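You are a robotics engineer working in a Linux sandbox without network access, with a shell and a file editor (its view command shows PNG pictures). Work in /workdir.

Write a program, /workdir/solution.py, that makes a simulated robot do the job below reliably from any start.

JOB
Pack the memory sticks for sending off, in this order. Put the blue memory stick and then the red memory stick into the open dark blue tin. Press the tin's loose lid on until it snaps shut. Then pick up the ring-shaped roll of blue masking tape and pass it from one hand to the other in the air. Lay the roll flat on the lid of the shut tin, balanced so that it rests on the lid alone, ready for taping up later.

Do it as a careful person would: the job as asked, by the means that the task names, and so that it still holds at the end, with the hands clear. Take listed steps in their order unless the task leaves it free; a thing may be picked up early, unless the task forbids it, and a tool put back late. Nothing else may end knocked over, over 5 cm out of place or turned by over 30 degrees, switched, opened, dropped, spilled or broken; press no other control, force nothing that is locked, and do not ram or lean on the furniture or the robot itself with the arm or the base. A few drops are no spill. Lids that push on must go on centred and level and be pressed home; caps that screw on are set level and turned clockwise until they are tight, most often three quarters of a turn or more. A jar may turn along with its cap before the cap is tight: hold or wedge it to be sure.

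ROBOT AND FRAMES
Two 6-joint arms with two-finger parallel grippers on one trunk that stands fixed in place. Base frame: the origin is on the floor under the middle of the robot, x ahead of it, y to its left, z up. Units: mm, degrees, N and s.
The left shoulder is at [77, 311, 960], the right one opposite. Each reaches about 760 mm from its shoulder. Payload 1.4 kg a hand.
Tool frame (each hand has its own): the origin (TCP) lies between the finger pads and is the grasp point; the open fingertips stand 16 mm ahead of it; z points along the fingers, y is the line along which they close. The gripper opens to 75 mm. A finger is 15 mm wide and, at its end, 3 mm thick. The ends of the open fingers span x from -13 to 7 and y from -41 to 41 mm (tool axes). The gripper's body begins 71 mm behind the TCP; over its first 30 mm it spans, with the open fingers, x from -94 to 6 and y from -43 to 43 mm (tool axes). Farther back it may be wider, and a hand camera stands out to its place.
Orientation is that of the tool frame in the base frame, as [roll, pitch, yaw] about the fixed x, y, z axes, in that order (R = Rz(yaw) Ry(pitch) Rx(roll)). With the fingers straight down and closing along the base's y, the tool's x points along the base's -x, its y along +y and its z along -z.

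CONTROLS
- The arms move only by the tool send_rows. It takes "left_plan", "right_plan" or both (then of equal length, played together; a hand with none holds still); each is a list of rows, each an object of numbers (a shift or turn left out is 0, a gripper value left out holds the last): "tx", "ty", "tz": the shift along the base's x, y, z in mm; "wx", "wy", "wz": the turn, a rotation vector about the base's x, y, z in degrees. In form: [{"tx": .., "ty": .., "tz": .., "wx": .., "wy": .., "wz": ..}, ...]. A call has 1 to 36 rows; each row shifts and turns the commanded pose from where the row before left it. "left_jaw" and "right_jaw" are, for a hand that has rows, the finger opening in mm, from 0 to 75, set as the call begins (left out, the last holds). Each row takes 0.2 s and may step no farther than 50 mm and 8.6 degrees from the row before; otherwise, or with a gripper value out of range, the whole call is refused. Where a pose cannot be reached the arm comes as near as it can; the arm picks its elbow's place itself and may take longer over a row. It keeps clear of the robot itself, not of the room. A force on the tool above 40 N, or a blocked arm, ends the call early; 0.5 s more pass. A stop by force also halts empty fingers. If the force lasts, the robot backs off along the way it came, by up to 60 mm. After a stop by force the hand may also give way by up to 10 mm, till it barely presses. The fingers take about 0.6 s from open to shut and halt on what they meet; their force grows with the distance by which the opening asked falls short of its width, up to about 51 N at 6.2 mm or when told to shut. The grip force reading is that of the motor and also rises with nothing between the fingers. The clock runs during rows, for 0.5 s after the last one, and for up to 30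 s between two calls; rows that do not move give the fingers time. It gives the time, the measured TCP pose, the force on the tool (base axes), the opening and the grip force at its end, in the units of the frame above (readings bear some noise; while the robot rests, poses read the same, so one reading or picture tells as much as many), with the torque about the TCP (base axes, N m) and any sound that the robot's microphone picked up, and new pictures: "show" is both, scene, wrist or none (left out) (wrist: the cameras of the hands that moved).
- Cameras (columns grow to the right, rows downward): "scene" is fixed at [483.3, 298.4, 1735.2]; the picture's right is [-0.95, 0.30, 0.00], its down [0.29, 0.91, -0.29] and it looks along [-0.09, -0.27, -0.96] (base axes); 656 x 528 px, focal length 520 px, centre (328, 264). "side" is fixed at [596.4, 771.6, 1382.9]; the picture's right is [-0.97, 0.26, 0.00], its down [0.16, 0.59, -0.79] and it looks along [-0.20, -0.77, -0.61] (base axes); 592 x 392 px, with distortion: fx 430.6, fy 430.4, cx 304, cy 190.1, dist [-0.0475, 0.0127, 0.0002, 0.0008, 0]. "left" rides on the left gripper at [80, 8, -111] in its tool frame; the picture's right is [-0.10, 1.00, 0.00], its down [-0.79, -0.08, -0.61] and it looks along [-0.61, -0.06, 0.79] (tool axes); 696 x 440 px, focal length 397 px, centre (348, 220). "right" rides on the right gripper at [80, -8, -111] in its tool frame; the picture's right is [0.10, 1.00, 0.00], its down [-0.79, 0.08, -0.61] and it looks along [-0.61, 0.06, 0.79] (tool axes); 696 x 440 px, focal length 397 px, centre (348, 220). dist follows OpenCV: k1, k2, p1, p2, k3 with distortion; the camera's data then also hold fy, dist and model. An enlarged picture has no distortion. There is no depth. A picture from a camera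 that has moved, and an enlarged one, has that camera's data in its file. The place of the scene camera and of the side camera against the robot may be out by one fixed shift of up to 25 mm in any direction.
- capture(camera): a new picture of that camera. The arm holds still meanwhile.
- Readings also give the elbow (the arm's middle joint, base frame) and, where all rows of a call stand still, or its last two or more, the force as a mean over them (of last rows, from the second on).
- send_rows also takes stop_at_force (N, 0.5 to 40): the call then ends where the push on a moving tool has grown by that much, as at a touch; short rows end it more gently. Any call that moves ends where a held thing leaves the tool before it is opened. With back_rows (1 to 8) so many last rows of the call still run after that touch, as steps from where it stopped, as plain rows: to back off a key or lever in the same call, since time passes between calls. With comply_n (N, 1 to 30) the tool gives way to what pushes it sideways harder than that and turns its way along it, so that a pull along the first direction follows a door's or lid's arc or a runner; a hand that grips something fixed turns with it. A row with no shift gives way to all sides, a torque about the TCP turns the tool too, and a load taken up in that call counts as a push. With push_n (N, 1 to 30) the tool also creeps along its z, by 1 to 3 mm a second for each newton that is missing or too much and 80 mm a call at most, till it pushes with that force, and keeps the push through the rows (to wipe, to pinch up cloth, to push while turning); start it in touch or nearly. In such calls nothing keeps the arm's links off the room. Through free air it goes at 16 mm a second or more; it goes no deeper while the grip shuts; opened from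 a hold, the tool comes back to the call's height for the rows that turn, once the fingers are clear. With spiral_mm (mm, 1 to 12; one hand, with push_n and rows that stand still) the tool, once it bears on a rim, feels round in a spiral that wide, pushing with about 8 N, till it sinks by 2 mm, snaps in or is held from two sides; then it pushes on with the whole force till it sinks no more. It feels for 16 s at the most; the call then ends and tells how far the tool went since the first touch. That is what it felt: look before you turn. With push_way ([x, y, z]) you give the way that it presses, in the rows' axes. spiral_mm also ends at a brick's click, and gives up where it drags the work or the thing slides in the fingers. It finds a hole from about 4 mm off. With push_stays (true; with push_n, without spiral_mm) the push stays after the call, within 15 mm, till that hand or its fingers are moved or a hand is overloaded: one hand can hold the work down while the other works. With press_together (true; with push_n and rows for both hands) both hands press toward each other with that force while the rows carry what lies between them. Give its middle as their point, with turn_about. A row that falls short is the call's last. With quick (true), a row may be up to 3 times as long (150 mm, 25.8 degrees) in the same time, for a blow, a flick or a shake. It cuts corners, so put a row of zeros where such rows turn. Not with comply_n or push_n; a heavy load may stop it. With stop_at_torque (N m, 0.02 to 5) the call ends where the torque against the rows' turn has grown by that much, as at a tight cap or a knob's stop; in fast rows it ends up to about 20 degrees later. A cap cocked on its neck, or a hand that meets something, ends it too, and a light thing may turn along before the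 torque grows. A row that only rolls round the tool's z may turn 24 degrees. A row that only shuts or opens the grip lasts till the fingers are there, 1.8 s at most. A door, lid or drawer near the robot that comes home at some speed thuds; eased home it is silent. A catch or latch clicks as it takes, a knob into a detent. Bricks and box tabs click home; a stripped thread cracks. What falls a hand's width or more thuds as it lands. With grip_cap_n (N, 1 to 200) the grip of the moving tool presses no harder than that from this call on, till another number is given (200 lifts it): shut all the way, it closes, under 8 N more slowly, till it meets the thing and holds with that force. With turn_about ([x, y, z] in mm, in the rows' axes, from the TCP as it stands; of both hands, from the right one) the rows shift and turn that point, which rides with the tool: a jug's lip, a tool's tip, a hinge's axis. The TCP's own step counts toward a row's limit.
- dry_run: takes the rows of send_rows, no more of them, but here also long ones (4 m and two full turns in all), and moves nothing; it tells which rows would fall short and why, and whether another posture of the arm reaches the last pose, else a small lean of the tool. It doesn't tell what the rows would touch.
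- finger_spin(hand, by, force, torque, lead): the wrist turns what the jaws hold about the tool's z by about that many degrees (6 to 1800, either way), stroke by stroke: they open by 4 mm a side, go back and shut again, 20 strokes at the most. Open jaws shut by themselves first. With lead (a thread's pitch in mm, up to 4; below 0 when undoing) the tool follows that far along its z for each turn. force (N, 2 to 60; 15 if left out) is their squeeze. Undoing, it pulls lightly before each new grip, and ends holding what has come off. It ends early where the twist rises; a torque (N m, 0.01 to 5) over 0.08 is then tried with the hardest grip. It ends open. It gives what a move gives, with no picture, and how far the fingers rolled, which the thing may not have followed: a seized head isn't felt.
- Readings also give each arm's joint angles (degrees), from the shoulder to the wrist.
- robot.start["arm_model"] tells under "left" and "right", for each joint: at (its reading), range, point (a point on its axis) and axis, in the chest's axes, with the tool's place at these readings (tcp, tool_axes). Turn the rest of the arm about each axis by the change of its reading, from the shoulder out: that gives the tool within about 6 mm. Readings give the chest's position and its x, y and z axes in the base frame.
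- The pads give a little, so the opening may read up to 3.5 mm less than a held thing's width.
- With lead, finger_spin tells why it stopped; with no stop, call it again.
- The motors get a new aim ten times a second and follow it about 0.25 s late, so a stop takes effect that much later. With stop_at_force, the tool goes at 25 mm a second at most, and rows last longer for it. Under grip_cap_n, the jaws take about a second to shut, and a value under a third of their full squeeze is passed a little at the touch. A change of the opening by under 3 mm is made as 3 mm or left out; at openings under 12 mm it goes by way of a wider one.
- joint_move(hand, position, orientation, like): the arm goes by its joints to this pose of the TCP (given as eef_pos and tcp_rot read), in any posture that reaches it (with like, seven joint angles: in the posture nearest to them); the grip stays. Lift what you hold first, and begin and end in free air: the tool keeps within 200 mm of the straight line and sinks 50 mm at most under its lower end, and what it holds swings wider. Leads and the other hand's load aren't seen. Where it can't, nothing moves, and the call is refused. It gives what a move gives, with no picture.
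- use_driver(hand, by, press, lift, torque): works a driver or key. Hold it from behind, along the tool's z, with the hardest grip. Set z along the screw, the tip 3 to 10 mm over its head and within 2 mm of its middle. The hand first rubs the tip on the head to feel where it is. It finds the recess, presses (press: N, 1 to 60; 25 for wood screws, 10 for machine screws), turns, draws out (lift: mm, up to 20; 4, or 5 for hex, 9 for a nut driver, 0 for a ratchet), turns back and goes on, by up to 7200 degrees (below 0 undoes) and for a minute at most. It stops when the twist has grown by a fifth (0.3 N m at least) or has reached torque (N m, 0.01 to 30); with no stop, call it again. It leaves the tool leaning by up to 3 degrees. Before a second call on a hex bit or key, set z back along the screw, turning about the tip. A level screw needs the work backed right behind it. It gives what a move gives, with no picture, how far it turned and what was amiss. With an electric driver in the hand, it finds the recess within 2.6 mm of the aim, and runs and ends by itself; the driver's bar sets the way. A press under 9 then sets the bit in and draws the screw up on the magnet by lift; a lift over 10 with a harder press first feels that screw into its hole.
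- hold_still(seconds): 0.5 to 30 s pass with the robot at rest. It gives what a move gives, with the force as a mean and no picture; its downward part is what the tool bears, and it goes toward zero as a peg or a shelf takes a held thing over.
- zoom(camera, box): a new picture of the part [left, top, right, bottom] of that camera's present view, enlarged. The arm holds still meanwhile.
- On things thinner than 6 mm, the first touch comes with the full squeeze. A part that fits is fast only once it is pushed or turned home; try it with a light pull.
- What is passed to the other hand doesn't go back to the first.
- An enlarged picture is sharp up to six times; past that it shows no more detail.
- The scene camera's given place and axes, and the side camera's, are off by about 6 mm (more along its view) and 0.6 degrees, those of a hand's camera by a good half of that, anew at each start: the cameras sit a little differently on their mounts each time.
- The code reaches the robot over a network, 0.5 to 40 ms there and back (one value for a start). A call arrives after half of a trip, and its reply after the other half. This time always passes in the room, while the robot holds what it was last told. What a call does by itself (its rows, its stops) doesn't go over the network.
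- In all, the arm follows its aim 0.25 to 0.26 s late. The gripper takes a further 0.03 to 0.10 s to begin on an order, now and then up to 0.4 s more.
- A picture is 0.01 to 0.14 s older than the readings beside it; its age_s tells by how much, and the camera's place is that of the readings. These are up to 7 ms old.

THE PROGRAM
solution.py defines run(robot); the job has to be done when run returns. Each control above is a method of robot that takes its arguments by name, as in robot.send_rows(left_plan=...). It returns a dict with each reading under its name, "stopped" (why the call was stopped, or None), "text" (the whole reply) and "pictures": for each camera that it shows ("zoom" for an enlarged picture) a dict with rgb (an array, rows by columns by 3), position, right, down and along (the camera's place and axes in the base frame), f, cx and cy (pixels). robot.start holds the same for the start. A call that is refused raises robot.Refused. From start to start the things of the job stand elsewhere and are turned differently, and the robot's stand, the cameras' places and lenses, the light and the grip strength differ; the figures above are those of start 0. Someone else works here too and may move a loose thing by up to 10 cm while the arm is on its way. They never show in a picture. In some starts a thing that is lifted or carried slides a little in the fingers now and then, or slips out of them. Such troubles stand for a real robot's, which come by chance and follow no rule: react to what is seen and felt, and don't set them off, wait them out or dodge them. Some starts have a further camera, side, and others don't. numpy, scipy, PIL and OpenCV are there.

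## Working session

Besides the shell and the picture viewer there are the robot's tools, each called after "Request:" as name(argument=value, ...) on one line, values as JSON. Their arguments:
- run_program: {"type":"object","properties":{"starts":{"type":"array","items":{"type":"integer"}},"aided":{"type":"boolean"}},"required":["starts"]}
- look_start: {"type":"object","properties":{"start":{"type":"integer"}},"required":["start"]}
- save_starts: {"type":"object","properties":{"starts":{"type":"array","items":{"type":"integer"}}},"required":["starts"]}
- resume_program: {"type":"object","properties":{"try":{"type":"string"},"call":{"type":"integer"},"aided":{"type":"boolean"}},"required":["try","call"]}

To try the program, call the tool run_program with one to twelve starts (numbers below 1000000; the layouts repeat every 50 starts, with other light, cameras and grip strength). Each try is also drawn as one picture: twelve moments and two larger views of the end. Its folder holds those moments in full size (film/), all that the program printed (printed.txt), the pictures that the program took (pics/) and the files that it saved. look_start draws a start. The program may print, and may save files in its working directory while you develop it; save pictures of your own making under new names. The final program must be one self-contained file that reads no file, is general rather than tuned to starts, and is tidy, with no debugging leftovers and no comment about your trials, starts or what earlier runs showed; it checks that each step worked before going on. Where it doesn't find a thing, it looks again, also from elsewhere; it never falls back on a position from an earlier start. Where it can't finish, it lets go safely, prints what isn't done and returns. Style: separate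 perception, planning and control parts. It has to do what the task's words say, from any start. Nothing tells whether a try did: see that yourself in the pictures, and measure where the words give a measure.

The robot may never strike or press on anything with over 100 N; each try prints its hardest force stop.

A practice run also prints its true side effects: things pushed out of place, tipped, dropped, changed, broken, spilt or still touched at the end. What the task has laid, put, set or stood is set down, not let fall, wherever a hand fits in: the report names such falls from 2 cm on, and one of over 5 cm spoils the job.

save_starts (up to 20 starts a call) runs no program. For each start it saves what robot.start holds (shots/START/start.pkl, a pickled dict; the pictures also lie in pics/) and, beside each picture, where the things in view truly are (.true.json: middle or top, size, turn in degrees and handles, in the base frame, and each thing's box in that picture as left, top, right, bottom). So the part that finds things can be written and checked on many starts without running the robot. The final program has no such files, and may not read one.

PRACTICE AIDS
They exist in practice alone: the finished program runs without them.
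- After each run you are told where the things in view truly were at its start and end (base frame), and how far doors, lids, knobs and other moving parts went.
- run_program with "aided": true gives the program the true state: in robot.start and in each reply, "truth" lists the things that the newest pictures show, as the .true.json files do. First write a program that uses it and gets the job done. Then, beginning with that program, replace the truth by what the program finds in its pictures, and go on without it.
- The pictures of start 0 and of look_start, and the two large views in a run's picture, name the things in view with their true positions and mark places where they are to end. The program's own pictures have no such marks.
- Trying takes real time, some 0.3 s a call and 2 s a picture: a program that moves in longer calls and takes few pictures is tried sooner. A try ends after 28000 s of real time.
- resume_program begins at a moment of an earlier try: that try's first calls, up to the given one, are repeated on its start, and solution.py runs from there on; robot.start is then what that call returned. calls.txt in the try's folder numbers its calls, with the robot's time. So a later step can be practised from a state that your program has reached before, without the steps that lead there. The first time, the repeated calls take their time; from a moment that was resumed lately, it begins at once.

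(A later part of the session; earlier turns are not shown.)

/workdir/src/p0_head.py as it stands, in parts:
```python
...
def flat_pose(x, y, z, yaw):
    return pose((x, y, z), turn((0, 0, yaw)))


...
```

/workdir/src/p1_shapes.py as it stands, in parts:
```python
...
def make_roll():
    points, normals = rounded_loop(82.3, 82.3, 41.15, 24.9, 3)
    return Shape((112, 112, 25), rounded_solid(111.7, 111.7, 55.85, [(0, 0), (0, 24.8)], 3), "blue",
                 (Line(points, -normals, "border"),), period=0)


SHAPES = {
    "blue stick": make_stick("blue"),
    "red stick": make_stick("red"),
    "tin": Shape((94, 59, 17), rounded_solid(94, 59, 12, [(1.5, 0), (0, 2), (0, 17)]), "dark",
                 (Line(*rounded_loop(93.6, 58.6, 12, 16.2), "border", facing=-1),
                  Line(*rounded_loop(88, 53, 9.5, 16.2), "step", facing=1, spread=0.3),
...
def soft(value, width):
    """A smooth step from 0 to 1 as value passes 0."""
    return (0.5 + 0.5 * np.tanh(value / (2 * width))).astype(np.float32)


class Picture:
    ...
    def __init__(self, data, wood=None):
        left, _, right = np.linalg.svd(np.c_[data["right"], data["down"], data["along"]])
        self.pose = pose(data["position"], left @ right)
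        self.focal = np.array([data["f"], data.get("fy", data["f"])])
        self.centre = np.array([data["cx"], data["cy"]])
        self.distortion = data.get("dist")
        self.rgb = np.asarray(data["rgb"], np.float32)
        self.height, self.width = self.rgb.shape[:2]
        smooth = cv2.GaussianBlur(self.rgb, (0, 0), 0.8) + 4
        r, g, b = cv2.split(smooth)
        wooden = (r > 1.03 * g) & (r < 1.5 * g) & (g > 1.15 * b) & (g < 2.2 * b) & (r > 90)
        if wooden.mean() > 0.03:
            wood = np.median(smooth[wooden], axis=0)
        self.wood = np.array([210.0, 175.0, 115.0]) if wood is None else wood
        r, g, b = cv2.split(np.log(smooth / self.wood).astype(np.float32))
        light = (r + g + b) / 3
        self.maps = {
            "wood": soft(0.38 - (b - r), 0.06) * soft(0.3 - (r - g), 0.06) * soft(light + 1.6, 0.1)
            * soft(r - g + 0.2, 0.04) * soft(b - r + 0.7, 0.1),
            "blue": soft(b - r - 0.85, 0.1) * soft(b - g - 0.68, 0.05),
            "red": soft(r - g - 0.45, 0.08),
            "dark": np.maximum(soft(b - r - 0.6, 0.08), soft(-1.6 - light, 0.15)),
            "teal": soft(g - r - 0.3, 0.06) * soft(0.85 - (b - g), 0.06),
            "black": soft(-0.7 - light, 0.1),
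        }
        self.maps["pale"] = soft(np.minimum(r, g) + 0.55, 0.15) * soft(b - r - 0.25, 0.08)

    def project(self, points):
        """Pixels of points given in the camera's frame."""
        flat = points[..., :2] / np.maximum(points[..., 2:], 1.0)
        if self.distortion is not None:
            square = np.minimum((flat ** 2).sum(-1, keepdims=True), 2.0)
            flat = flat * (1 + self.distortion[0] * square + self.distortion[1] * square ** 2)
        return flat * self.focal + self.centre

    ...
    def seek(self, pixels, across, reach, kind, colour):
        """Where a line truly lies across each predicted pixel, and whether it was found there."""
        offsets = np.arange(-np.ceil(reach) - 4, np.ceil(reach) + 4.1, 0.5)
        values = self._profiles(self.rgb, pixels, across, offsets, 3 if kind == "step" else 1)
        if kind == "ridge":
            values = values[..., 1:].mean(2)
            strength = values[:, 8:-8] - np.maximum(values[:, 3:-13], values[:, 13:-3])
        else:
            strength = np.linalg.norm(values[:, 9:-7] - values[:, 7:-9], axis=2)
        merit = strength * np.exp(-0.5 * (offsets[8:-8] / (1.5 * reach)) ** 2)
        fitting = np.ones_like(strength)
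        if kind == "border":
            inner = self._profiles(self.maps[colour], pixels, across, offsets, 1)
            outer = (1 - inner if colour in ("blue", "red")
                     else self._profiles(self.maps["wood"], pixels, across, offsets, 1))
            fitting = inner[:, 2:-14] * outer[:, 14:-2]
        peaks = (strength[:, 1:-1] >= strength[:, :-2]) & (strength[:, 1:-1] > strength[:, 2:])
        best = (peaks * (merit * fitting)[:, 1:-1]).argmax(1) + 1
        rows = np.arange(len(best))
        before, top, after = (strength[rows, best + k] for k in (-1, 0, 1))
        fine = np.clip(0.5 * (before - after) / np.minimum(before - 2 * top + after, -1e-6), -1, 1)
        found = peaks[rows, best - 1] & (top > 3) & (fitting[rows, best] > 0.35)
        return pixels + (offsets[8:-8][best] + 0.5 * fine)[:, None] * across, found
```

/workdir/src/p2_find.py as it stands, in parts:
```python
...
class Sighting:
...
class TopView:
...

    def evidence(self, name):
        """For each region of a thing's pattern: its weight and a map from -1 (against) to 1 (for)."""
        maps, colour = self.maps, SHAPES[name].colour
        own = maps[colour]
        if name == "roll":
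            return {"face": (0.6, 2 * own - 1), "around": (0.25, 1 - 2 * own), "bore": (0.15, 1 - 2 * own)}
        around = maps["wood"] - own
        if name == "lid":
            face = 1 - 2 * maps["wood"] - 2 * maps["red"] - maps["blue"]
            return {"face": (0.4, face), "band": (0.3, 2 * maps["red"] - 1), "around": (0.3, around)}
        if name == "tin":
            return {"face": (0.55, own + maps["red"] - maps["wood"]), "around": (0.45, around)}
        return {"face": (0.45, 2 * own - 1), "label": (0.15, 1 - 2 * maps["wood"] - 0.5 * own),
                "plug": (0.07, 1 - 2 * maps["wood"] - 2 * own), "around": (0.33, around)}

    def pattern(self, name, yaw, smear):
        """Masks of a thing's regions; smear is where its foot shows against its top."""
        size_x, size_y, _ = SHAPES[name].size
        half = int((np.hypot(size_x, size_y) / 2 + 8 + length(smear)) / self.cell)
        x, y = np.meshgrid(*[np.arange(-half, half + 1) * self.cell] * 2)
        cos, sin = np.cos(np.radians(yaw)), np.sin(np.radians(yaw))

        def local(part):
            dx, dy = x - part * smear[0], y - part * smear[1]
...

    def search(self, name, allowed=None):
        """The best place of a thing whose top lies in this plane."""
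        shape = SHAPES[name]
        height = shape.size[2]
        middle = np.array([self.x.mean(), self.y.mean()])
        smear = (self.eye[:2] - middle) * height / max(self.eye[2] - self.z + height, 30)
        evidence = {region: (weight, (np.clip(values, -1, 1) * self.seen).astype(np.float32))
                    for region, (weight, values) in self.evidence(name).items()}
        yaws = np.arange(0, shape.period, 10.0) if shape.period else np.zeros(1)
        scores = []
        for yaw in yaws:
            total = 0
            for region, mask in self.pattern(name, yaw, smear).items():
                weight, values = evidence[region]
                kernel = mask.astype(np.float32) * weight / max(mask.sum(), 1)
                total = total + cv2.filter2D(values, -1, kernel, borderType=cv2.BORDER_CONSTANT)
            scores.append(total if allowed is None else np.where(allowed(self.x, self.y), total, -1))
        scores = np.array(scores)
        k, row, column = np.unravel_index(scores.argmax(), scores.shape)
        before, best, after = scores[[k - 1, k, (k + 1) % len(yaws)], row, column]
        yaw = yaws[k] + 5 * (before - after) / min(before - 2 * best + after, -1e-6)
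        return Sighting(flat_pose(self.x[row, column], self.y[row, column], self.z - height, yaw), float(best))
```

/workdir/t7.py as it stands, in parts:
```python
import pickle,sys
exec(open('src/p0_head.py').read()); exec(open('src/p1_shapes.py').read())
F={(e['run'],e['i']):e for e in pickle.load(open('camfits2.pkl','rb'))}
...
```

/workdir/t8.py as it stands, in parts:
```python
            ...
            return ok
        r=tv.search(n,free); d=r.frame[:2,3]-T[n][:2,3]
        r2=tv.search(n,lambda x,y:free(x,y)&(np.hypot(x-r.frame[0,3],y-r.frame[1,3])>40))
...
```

```bash
cd /workdir; python3 - <<'E'
import re
s=open('src/p1_shapes.py').read()
old=s[s.index('        self.maps = {\n'):s.index('    def project(self')]
new='''        self.maps = {
            "wood": soft(0.32 - (b - r), 0.05) * soft(0.27 - (r - g), 0.04) * soft(light + 1.6, 0.1)
            * soft(r - g + 0.2, 0.04) * soft(b - r + 0.7, 0.1),
            "blue": soft(b - r - 0.85, 0.1) * soft(b - g - 0.66, 0.04),
            "tape": soft(b - r - 0.7, 0.08) * soft(b - g - 0.55, 0.03),
            "red": soft(r - g - 0.33, 0.05) * soft(light + 2.0, 0.1),
            "dark": np.maximum(soft(b - r - 0.42, 0.05), soft(-1.6 - light, 0.15)),
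            "black": soft(-0.7 - light, 0.1),
            "light": light,
        }

'''
s=s.replace(old,new).replace('[(0, 0), (0, 24.8)], 3), "blue",','[(0, 0), (0, 24.8)], 3), "tape",')
s=s.replace('if colour in ("blue", "red")','if colour in ("blue", "red", "tape")')
open('src/p1_shapes.py','w').write(s)
s=open('src/p2_find.py').read()
old=s[s.index('    def evidence'):s.index('    def pattern')]
new='''    def evidence(self, name):
        """For each region of a thing's pattern: its weight and a map from -1 (against) to 1 (for)."""
        maps = self.maps
        own = maps[SHAPES[name].colour]
        if name == "roll":
            return {"face": (0.55, 2 * own - 1), "around": (0.3, 1 - 2 * own), "bore": (0.15, 1 - 2 * own)}
        around = maps["wood"] - own
        if name == "lid":
            face = 1 - 2 * (maps["wood"] + maps["red"] + maps["blue"])
            return {"face": (0.3, face), "band": (0.4, 2 * maps["red"] - 1), "around": (0.3, around)}
        if name == "tin":
            return {"face": (0.55, own + maps["red"] - maps["wood"]), "around": (0.45, around)}
        stroke = np.ones((int(3 / self.cell) * 2 + 1,) * 2, np.uint8)
        writing = cv2.morphologyEx(maps["light"], cv2.MORPH_TOPHAT, stroke)
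        return {"face": (0.4, 2 * own - 1), "label": (0.2, np.minimum(6 * writing, 1) - 2 * maps["wood"]),
                "plug": (0.1, 1 - 2 * maps["wood"] - 2 * own),
                "around": (0.3, maps["wood"] - maps["red"] - maps["tape"])}

'''
s=s.replace(old,new)
old=s[s.index('    def search'):]
new='''    def search(self, name, allowed=None, count=1):
        """The best places of a thing whose top lies in this plane, best first."""
        shape = SHAPES[name]
        height = shape.size[2]
        middle = np.array([self.x.mean(), self.y.mean()])
        smear = (self.eye[:2] - middle) * height / max(self.eye[2] - self.z + height, 30)
        evidence = {region: (weight, (np.clip(values, -1, 1) * self.seen).astype(np.float32))
                    for region, (weight, values) in self.evidence(name).items()}
        yaws = np.arange(0, shape.period, 10.0) if shape.period else np.zeros(1)
        scores = []
        for yaw in yaws:
            means = {region: cv2.filter2D(evidence[region][1], -1, mask.astype(np.float32) / max(mask.sum(), 1),
                                          borderType=cv2.BORDER_CONSTANT)
                     for region, mask in self.pattern(name, yaw, smear).items()}
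            total = sum(evidence[region][0] * mean for region, mean in means.items())
            scores.append(0.7 * total + 0.3 * np.minimum(means["face"], means["around"]))
        scores = np.array(scores)
        peaks = scores.max(0) if allowed is None else np.where(allowed(self.x, self.y), scores.max(0), -1)
        sightings = []
        for _ in range(count):
            row, column = np.unravel_index(peaks.argmax(), peaks.shape)
            x, y, k = self.x[row, column], self.y[row, column], scores[:, row, column].argmax()
            before, best, after = scores[[k - 1, k, (k + 1) % len(yaws)], row, column]
            yaw = yaws[k] + 5 * (before - after) / min(before - 2 * best + after, -1e-6)
            sightings.append(Sighting(flat_pose(x, y, self.z - height, yaw), float(peaks[row, column])))
            peaks[np.hypot(self.x - x, self.y - y) < 40] = -1
        return sightings
'''
s=s.replace(old,new)
open('src/p2_find.py','w').write(s)
s=open('t8.py').read()
s=s.replace("r=tv.search(n,free); d","r,r2=tv.search(n,free,2); d")
s=re.sub(r"        r2=tv.search.*\n","",s)
open('t8.py','w').write(s)
E
time python3 t8.py scene
```

```text
0 roll 0.82/0.14  -6 -20    0|lid 0.92/0.36   0 -16    0|tin 0.86/0.42  -2 -17    0|red  0.56/0.52   0 -14    0|blue 0.50/0.36  -4 -18   -0
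1 roll 0.93/0.20  33 -13    0|lid 0.96/0.35  30 -14   -1|tin 0.94/0.43  30 -14   -1|red  0.61/0.61 186 356  -90|blue 0.65/0.40  32 -14   -0
2 roll 0.93/0.07   5 -11    0|lid 0.81/0.37   0  -8   -0|tin 0.92/0.37   1  -9   -0|red  0.63/0.51   0  -6   -0|blue 0.68/0.38   2 -10   -1
3 roll 0.86/0.11   8 -13    0|lid 0.96/0.29   4  -8   -0|tin 0.91/0.41   3  -8   -0|red  0.61/0.56   2  -6   -2|blue 0.62/0.38   4 -12   -2
4 roll 0.92/0.18 -16 -12    0|lid 0.49/0.36 -18  -8   -0|tin 0.90/0.80 -17  -9   -1|red  0.64/0.62 136 362  -90|blue 0.63/0.37 -18 -10   -2
5 roll 0.83/0.13   7  -8    0|lid 0.85/0.24   8  -6   -0|tin 0.82/0.42   7  -6    2|red  0.57/0.55   8  -6    1|blue 0.49/0.33   8  -6    0
6 roll 0.88/0.16 -11  13    0|lid 0.92/0.33 -10  22   -0|tin 0.89/0.44  -9  22    0|red  0.67/0.61 140 388  -90|blue 0.57/0.42 -10  16   -0
7 roll 0.87/0.14  17  -9    0|lid 0.92/0.38  20  -6    0|tin 0.91/0.46  21  -7    1|red  0.60/0.58  20  -6   -1|blue 0.40/0.37  66 186  -90
8 roll 0.91/0.12  22   2    0|lid 0.92/0.24  24  10    0|tin 0.88/0.47  22   7   -0|red  0.62/0.58  22  12   -1|blue 0.49/0.38  22   4   -1
9 roll 0.94/0.16 -16 -14    0|lid 0.95/0.31 -12 -12    0|tin 0.89/0.43 -13 -12    1|red  0.57/0.52 138 358  -90|blue 0.57/0.40 -14 -14   -0
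10 roll 0.89/0.22   7  -8    0|lid 0.74/0.37   6  -4   -0|tin 0.87/0.41   6  -6   -1|red  0.63/0.57 160 364  -90|blue 0.49/0.35   6  -6   -1
11 roll 0.68/0.09  12 -33    0|lid 0.95/0.28  12 -24    0|tin 0.85/0.45  11 -30   -1|red  0.61/0.60  10 -24   -1|blue 0.57/0.35  10 -28   -0
12 roll 0.85/0.17  26 -13    0|lid 0.41/0.35  28  -6    1|tin 0.91/0.70  27  -7    2|red  0.55/0.44 178 364  -90|blue 0.53/0.38  26 -10   -1
13 roll 0.95/0.12   4  17    0|lid 0.94/0.33   4  24    0|tin 0.93/0.43   4  21   -1|red  0.61/0.54   2  26   -2|blue 0.62/0.42   4  20   -0
14 roll 0.87/0.15  10 -17    0|lid 0.94/0.32   6 -16   -0|tin 0.97/0.52   8 -16   -0|red  0.59/0.59   6 -14    0|blue 0.62/0.37   8 -16   -0
15 roll 0.87/0.13  -6 -29    0|lid 0.95/0.38  -4 -22    0|tin 0.89/0.44  -3 -25    0|red  0.55/0.46  -4 -20   -1|blue 0.51/0.36  -6 -26   -1
16 roll 0.89/0.14  18  -1    0|lid 0.95/0.30  16   2   -0|tin 0.94/0.44  16   3   -1|red  0.61/0.60  16   4    0|blue 0.67/0.37  16   0   -1
17 roll 0.87/0.15 -10  21    0|lid 0.95/0.37  -4  22    0|tin 0.97/0.56  -6  23    1|red  0.74/0.67 146 396  -89|blue 0.76/0.40  -8  22   -0
18 roll 0.91/0.21  12 -10    0|lid 0.95/0.35  10  -8   -0|tin 0.94/0.50  10  -9   -1|red  0.62/0.61 164 362  -90|blue 0.55/0.37  10 -10   -2
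19 roll 0.81/0.18   1 -13    0|lid 0.42/0.35   2 -10    0|tin 0.86/0.72   4 -11   -0|red  0.66/0.58   2 -10    0|blue 0.60/0.37   0 -12   -1
20 roll 0.84/0.18 -19   1    0|lid 0.91/0.32 -18   8    1|tin 0.88/0.43 -19   9    0|red  0.59/0.51 132 376  -90|blue 0.51/0.39 -20   4   -1
21 roll 0.83/0.18  -9 -23    0|lid 0.44/0.31 -10 -20    0|tin 0.92/0.76  -8 -22    0|red  0.62/0.48 144 350  -90|blue 0.57/0.29 -10 -22   -1
22 roll 0.86/0.16  25  14    0|lid 0.91/0.33  18  24   -1|tin 0.82/0.46  21  22   -0|red  0.52/0.49 172 388  -90|blue 0.52/0.41  20  18   -1
23 roll 0.90/0.20 -10  -3    0|lid 0.93/0.31  -8  -2    0|tin 0.95/0.44  -8  -1    1|red  0.64/0.38 144 370  -91|blue 0.54/0.40 -10  -2    0
24 roll 0.95/0.13  13  23    0|lid 0.85/0.36  14  28    0|tin 0.92/0.39  15  25   -1|red  0.61/0.56  14  30    1|blue 0.64/0.43  14  24    0
25 roll 0.73/0.12   8   4    0|lid 0.53/0.35   6  10    0|tin 0.84/0.38   7   9    1|red  0.45/0.40 158 378  -90|blue 0.45/0.36   6   6   -1
26 roll 0.79/0.14 -16   4    0|lid 0.94/0.37 -12  10    0|tin 0.92/0.43 -13   7    1|red  0.55/0.53 -12  12   -1|blue 0.40/0.37 -16   6   -1
27 roll 0.85/0.17  -5  -9    0|lid 0.91/0.37   0 -10    1|tin 0.93/0.41  -3  -7    0|red  0.59/0.40 150 364  -90|blue 0.43/0.41  -4 -10   -1
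28 roll 0.83/0.16 -15  -5   -0|lid 0.92/0.34 -20   4   -0|tin 0.90/0.43 -18   3    0|red  0.54/0.48 132 370  -91|blue 0.49/0.38 -18  -2   -1
29 roll 0.84/0.12 -14  16    0|lid 0.87/0.32 -12  16    1|tin 0.84/0.40 -12  15    0|red  0.65/0.10 -12  18   -1|blue 0.72/0.33 -14  16   -0
real	1m19.404s
user	1m19.704s
sys	0m0.272s
```

```bash
cd /workdir; cat exp/e4.py; ls runs runs/006*; cat runs/006*/printed.txt | head -60; python3 - <<'E'
import pickle
L=pickle.load(open('runs/004_start0/log.pkl','rb'))
print(len(L),[ (d['tag'],list(d['pictures'])) for d in L if d['pictures']])
d=[d for d in L if d['tag']=='look'][0]
print({k:v for k,v in d.items() if k not in('pictures','truth','text')})
for c,p in d['pictures'].items(): print(c,{k:v for k,v in p.items() if k!='rgb'})
print(L[0]['text'])
print({k:v for k,v in L[0].items() if k not in('pictures','truth','text')})
E
```

```text
import sys
def run(robot):
    sys.stdout=open('out.txt','w')
    b=B(robot); b.rec('start',robot.start)
    R=Arm(b,'right'); K=R.K
    rng=np.random.default_rng(0)
    def path(qs,still=0):
        rows=[]
        for q in qs:
            p,Rm=K.fk(q); rows.append(dict(zip(('tx','ty','tz','wx','wy','wz'),map(float,np.r_[p-R.cp,rvec(Rm@R.cR.T)])))); R.cp,R.cR=p,Rm
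        rep=b.rec('path',robot.send_rows(right_plan=rows+[{'tx':0.}]*still)); LOG[-1]['qs']=qs; LOG[-1]['qm']=R.q()
    try:
        p0=np.array([480,-60,810.]); R0=down(40,-15)
        R.go(p0,R0,n=2)
        for name,A,n,rep in (('lag',0,0,1),('d',1.5,8,1),('d',2.2,8,1),('d',2.2,14,1),('d',3,14,1),('d',1.5,7,2),('d',2.0,10,2)):
            E=[];Q=[]
            for k in range(7):
                p=p0+rng.uniform(-4,4,3); Rm=rv(rng.uniform(-1,1,3))@R0; qt=K.ik(p,Rm); bias=np.zeros(6); e=[];qq=[]
                for it in range(2 if name=='d' else 3):
                    if name=='lag': R.go(p,Rm,speed=3)
                    else:
                        qs=[]
                        for i,a in enumerate(np.linspace(A,0,n+1)): qs+=[qt+bias+a*LAG*(-1)**i*np.array([1,1,-1,1,1,1])]*rep
                        path(qs); bias+=0.8*(qt-R.q())
                    e.append(b.pose('right')[0]-p); qq.append(R.q()-qt)
                E.append(e);Q.append(qq)
            E=np.array(E);Q=np.array(Q)
            print(name,A,n,rep)
            for it in range(E.shape[1]): print('   mean',E[:,it].mean(0),'sd',E[:,it].std(0),'q mean',Q[:,it].mean(0),'sd',Q[:,it].std(0))
        q0=K.ik(p0,R0)
        for j in range(6):
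            R.go(p0,R0); qc=K.ik(R.cp,R.cR); out=[]
            for d in [0.25]*9+[-0.25]*9:
                qc=qc.copy(); qc[j]+=d; path([qc]); out.append(R.q()[j]-q0[j])
            print('joint',j,np.array(out))
    finally: b.save(); sys.stdout.flush()
runs:
003_start0
004_start0
004_start3
004_start7
005_start2
006_start2

runs/006_start2:
calls.txt
film
film.png
log.pkl
out.txt
pics
printed.txt
solution.py
99 [('start', ['scene', 'right', 'left', 'side']), ('look', ['right']), ('zoom', ['zoom']), ('look', ['right']), ('look', ['right']), ('zoom', ['zoom']), ('look', ['right']), ('look', ['right']), ('look', ['right']), ('look', ['right']), ('look', ['right']), ('look', ['right']), ('look', ['right']), ('look', ['right']), ('look', ['right']), ('zoom', ['zoom']), ('look', ['right']), ('zoom', ['zoom']), ('look', ['right']), ('zoom', ['zoom']), ('look', ['right']), ('zoom', ['zoom']), ('look', ['right']), ('look', ['right']), ('zoom', ['zoom']), ('look', ['right']), ('zoom', ['zoom']), ('look', ['right']), ('look', ['left']), ('zoom', ['zoom']), ('look', ['left']), ('zoom', ['zoom']), ('look', ['left']), ('look', ['left']), ('look', ['left']), ('zoom', ['zoom']), ('look', ['left']), ('look', ['left']), ('look', ['left']), ('look', ['left']), ('look', ['left']), ('jaw', ['left']), ('jaw', ['left']), ('jaw', ['left']), ('jaw', ['left']), ('jaw', ['left']), ('jaw', ['left'])]
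{'stopped': None, 'taken': '', 'tag': 'look'}
right {'position': array([ 418.8, -186.6,  927.2]), 'right': array([-0.0988,  0.9951, -0.0018]), 'down': array([0.7919, 0.0798, 0.6055]), 'along': array([ 0.6026,  0.0584, -0.7959]), 'f': 397.4, 'cx': 348.0, 'cy': 220.0, 'age_s': 0.026}
clock: 0.0
left_eef_pos: [265.9, 459.3, 957.8]
left_tcp_rot: [179.3, -0.1, -179.7]
left_contact_force: [0.3, 0.3, 0.5]
left_moment: [0.02, 0.03, 0.0]
left_opening: 74.9
left_gripper_force: 0.0
left_joint angles: [-32.2, 5.2, 0.0, 104.2, 70.2, 90.6, -31.9]
left_elbow: [96.9, 323.0, 1222.8]
right_eef_pos: [299.5, -146.9, 1005.7]
right_tcp_rot: [179.5, 0.2, -179.9]
right_contact_force: [-0.9, -0.2, -0.4]
right_moment: [0.01, -0.03, -0.01]
right_opening: 74.9
right_gripper_force: 0.2
right_joint angles: [28.2, 10.9, 0.0, 86.8, 82.0, 89.6, 28.1]
right_elbow: [120.9, -267.1, 1219.0]
chest position: [0.1, 0.1, 960.0]
chest axes: [[1.0, 0.0, 0.0], [0.0, 1.0, 0.0], [0.0, 0.0, 1.0]]
{'stopped': None, 'clock': 0.0, 'left_eef_pos': [265.9, 459.3, 957.8], 'left_tcp_rot': [179.3, -0.1, -179.7], 'left_contact_force': [0.3, 0.3, 0.5], 'left_moment': [0.02, 0.03, 0.0], 'left_opening': 74.9, 'left_gripper_force': 0.0, 'left_joint angles': [-32.2, 5.2, 0.0, 104.2, 70.2, 90.6, -31.9], 'left_elbow': [96.9, 323.0, 1222.8], 'right_eef_pos': [299.5, -146.9, 1005.7], 'right_tcp_rot': [179.5, 0.2, -179.9], 'right_contact_force': [-0.9, -0.2, -0.4], 'right_moment': [0.01, -0.03, -0.01], 'right_opening': 74.9, 'right_gripper_force': 0.2, 'right_joint angles': [28.2, 10.9, 0.0, 86.8, 82.0, 89.6, 28.1], 'right_elbow': [120.9, -267.1, 1219.0], 'chest position': [0.1, 0.1, 960.0], 'chest axes': [[1.0, 0.0, 0.0], [0.0, 1.0, 0.0], [0.0, 0.0, 1.0]], 'arm_model': {'left': {'at': [-32.2, 5.23, 0.0, 104.23, 70.23, 90.61, -31.87],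 'range': [[-148.0, 173.0], [-88.0, 118.0], [0.0, 0.0], [2.0, 175.0], [-88.0, 88.0], [2.0, 178.0], [-118.0, 118.0]], 'point': [[60.0, 300.0, -40.9], [76.9, 310.6, 0.0], [76.9, 310.6, 0.0], [97.3, 323.5, 262.9], [309.7, 457.2, 237.8], [343.4, 478.5, 164.0], [310.0, 457.9, 128.5]], 'axis': [[0.0, 0.0, -1.0], [-0.5328, 0.8462, 0.0], [0.0, 0.0, 0.0], [-0.5328, 0.8462, 0.0], [-0.5328, 0.8462, 0.0], [0.8462, 0.5328, 0.0053], [0.0012, -0.0118, 0.9999]], 'slides': [False, False, False, False, False, False, False], 'tcp': [265.8, 459.2, -2.4], 'tool_axes': [[-1.0, -0.0057, 0.0011], [-0.0057, 0.9999, 0.0118], [-0.0012, 0.0118, -0.9999]]}, 'right': {'at': [28.24, 10.88, 0.0, 86.77, 81.96, 89.64, 28.09], 'range': [[-148.0, 173.0], [-88.0, 118.0], [0.0, 0.0], [2.0, 175.0], [-88.0, 88.0], [2.0, 178.0], [-118.0, 118.0]], 'point': [[60.0, -300.0, -40.9], [77.6, -290.5, 0.0], [77.6, -290.5, 0.0], [121.5, -266.9, 259.3], [342.4, -148.3, 286.1], [377.7, -129.3, 212.4], [343.0, -147.7, 176.8]], 'axis': [[0.0, 0.0, 1.0], [-0.4732, 0.8809, 0.0], [0.0, 0.0, 0.0], [-0.4732, 0.8809, 0.0], [-0.4732, 0.8809, 0.0], [-0.8809, -0.4732, -0.0069], [0.0031, 0.0088, -1.0]], 'slides': [False, False, False, False, False, False, False], 'tcp': [299.4, -146.7, 45.7], 'tool_axes': [[-1.0, -0.0026, -0.0031], [-0.0026, 1.0, 0.0088], [0.0031, 0.0088, -1.0]]}}, 'tag': 'start'}
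```

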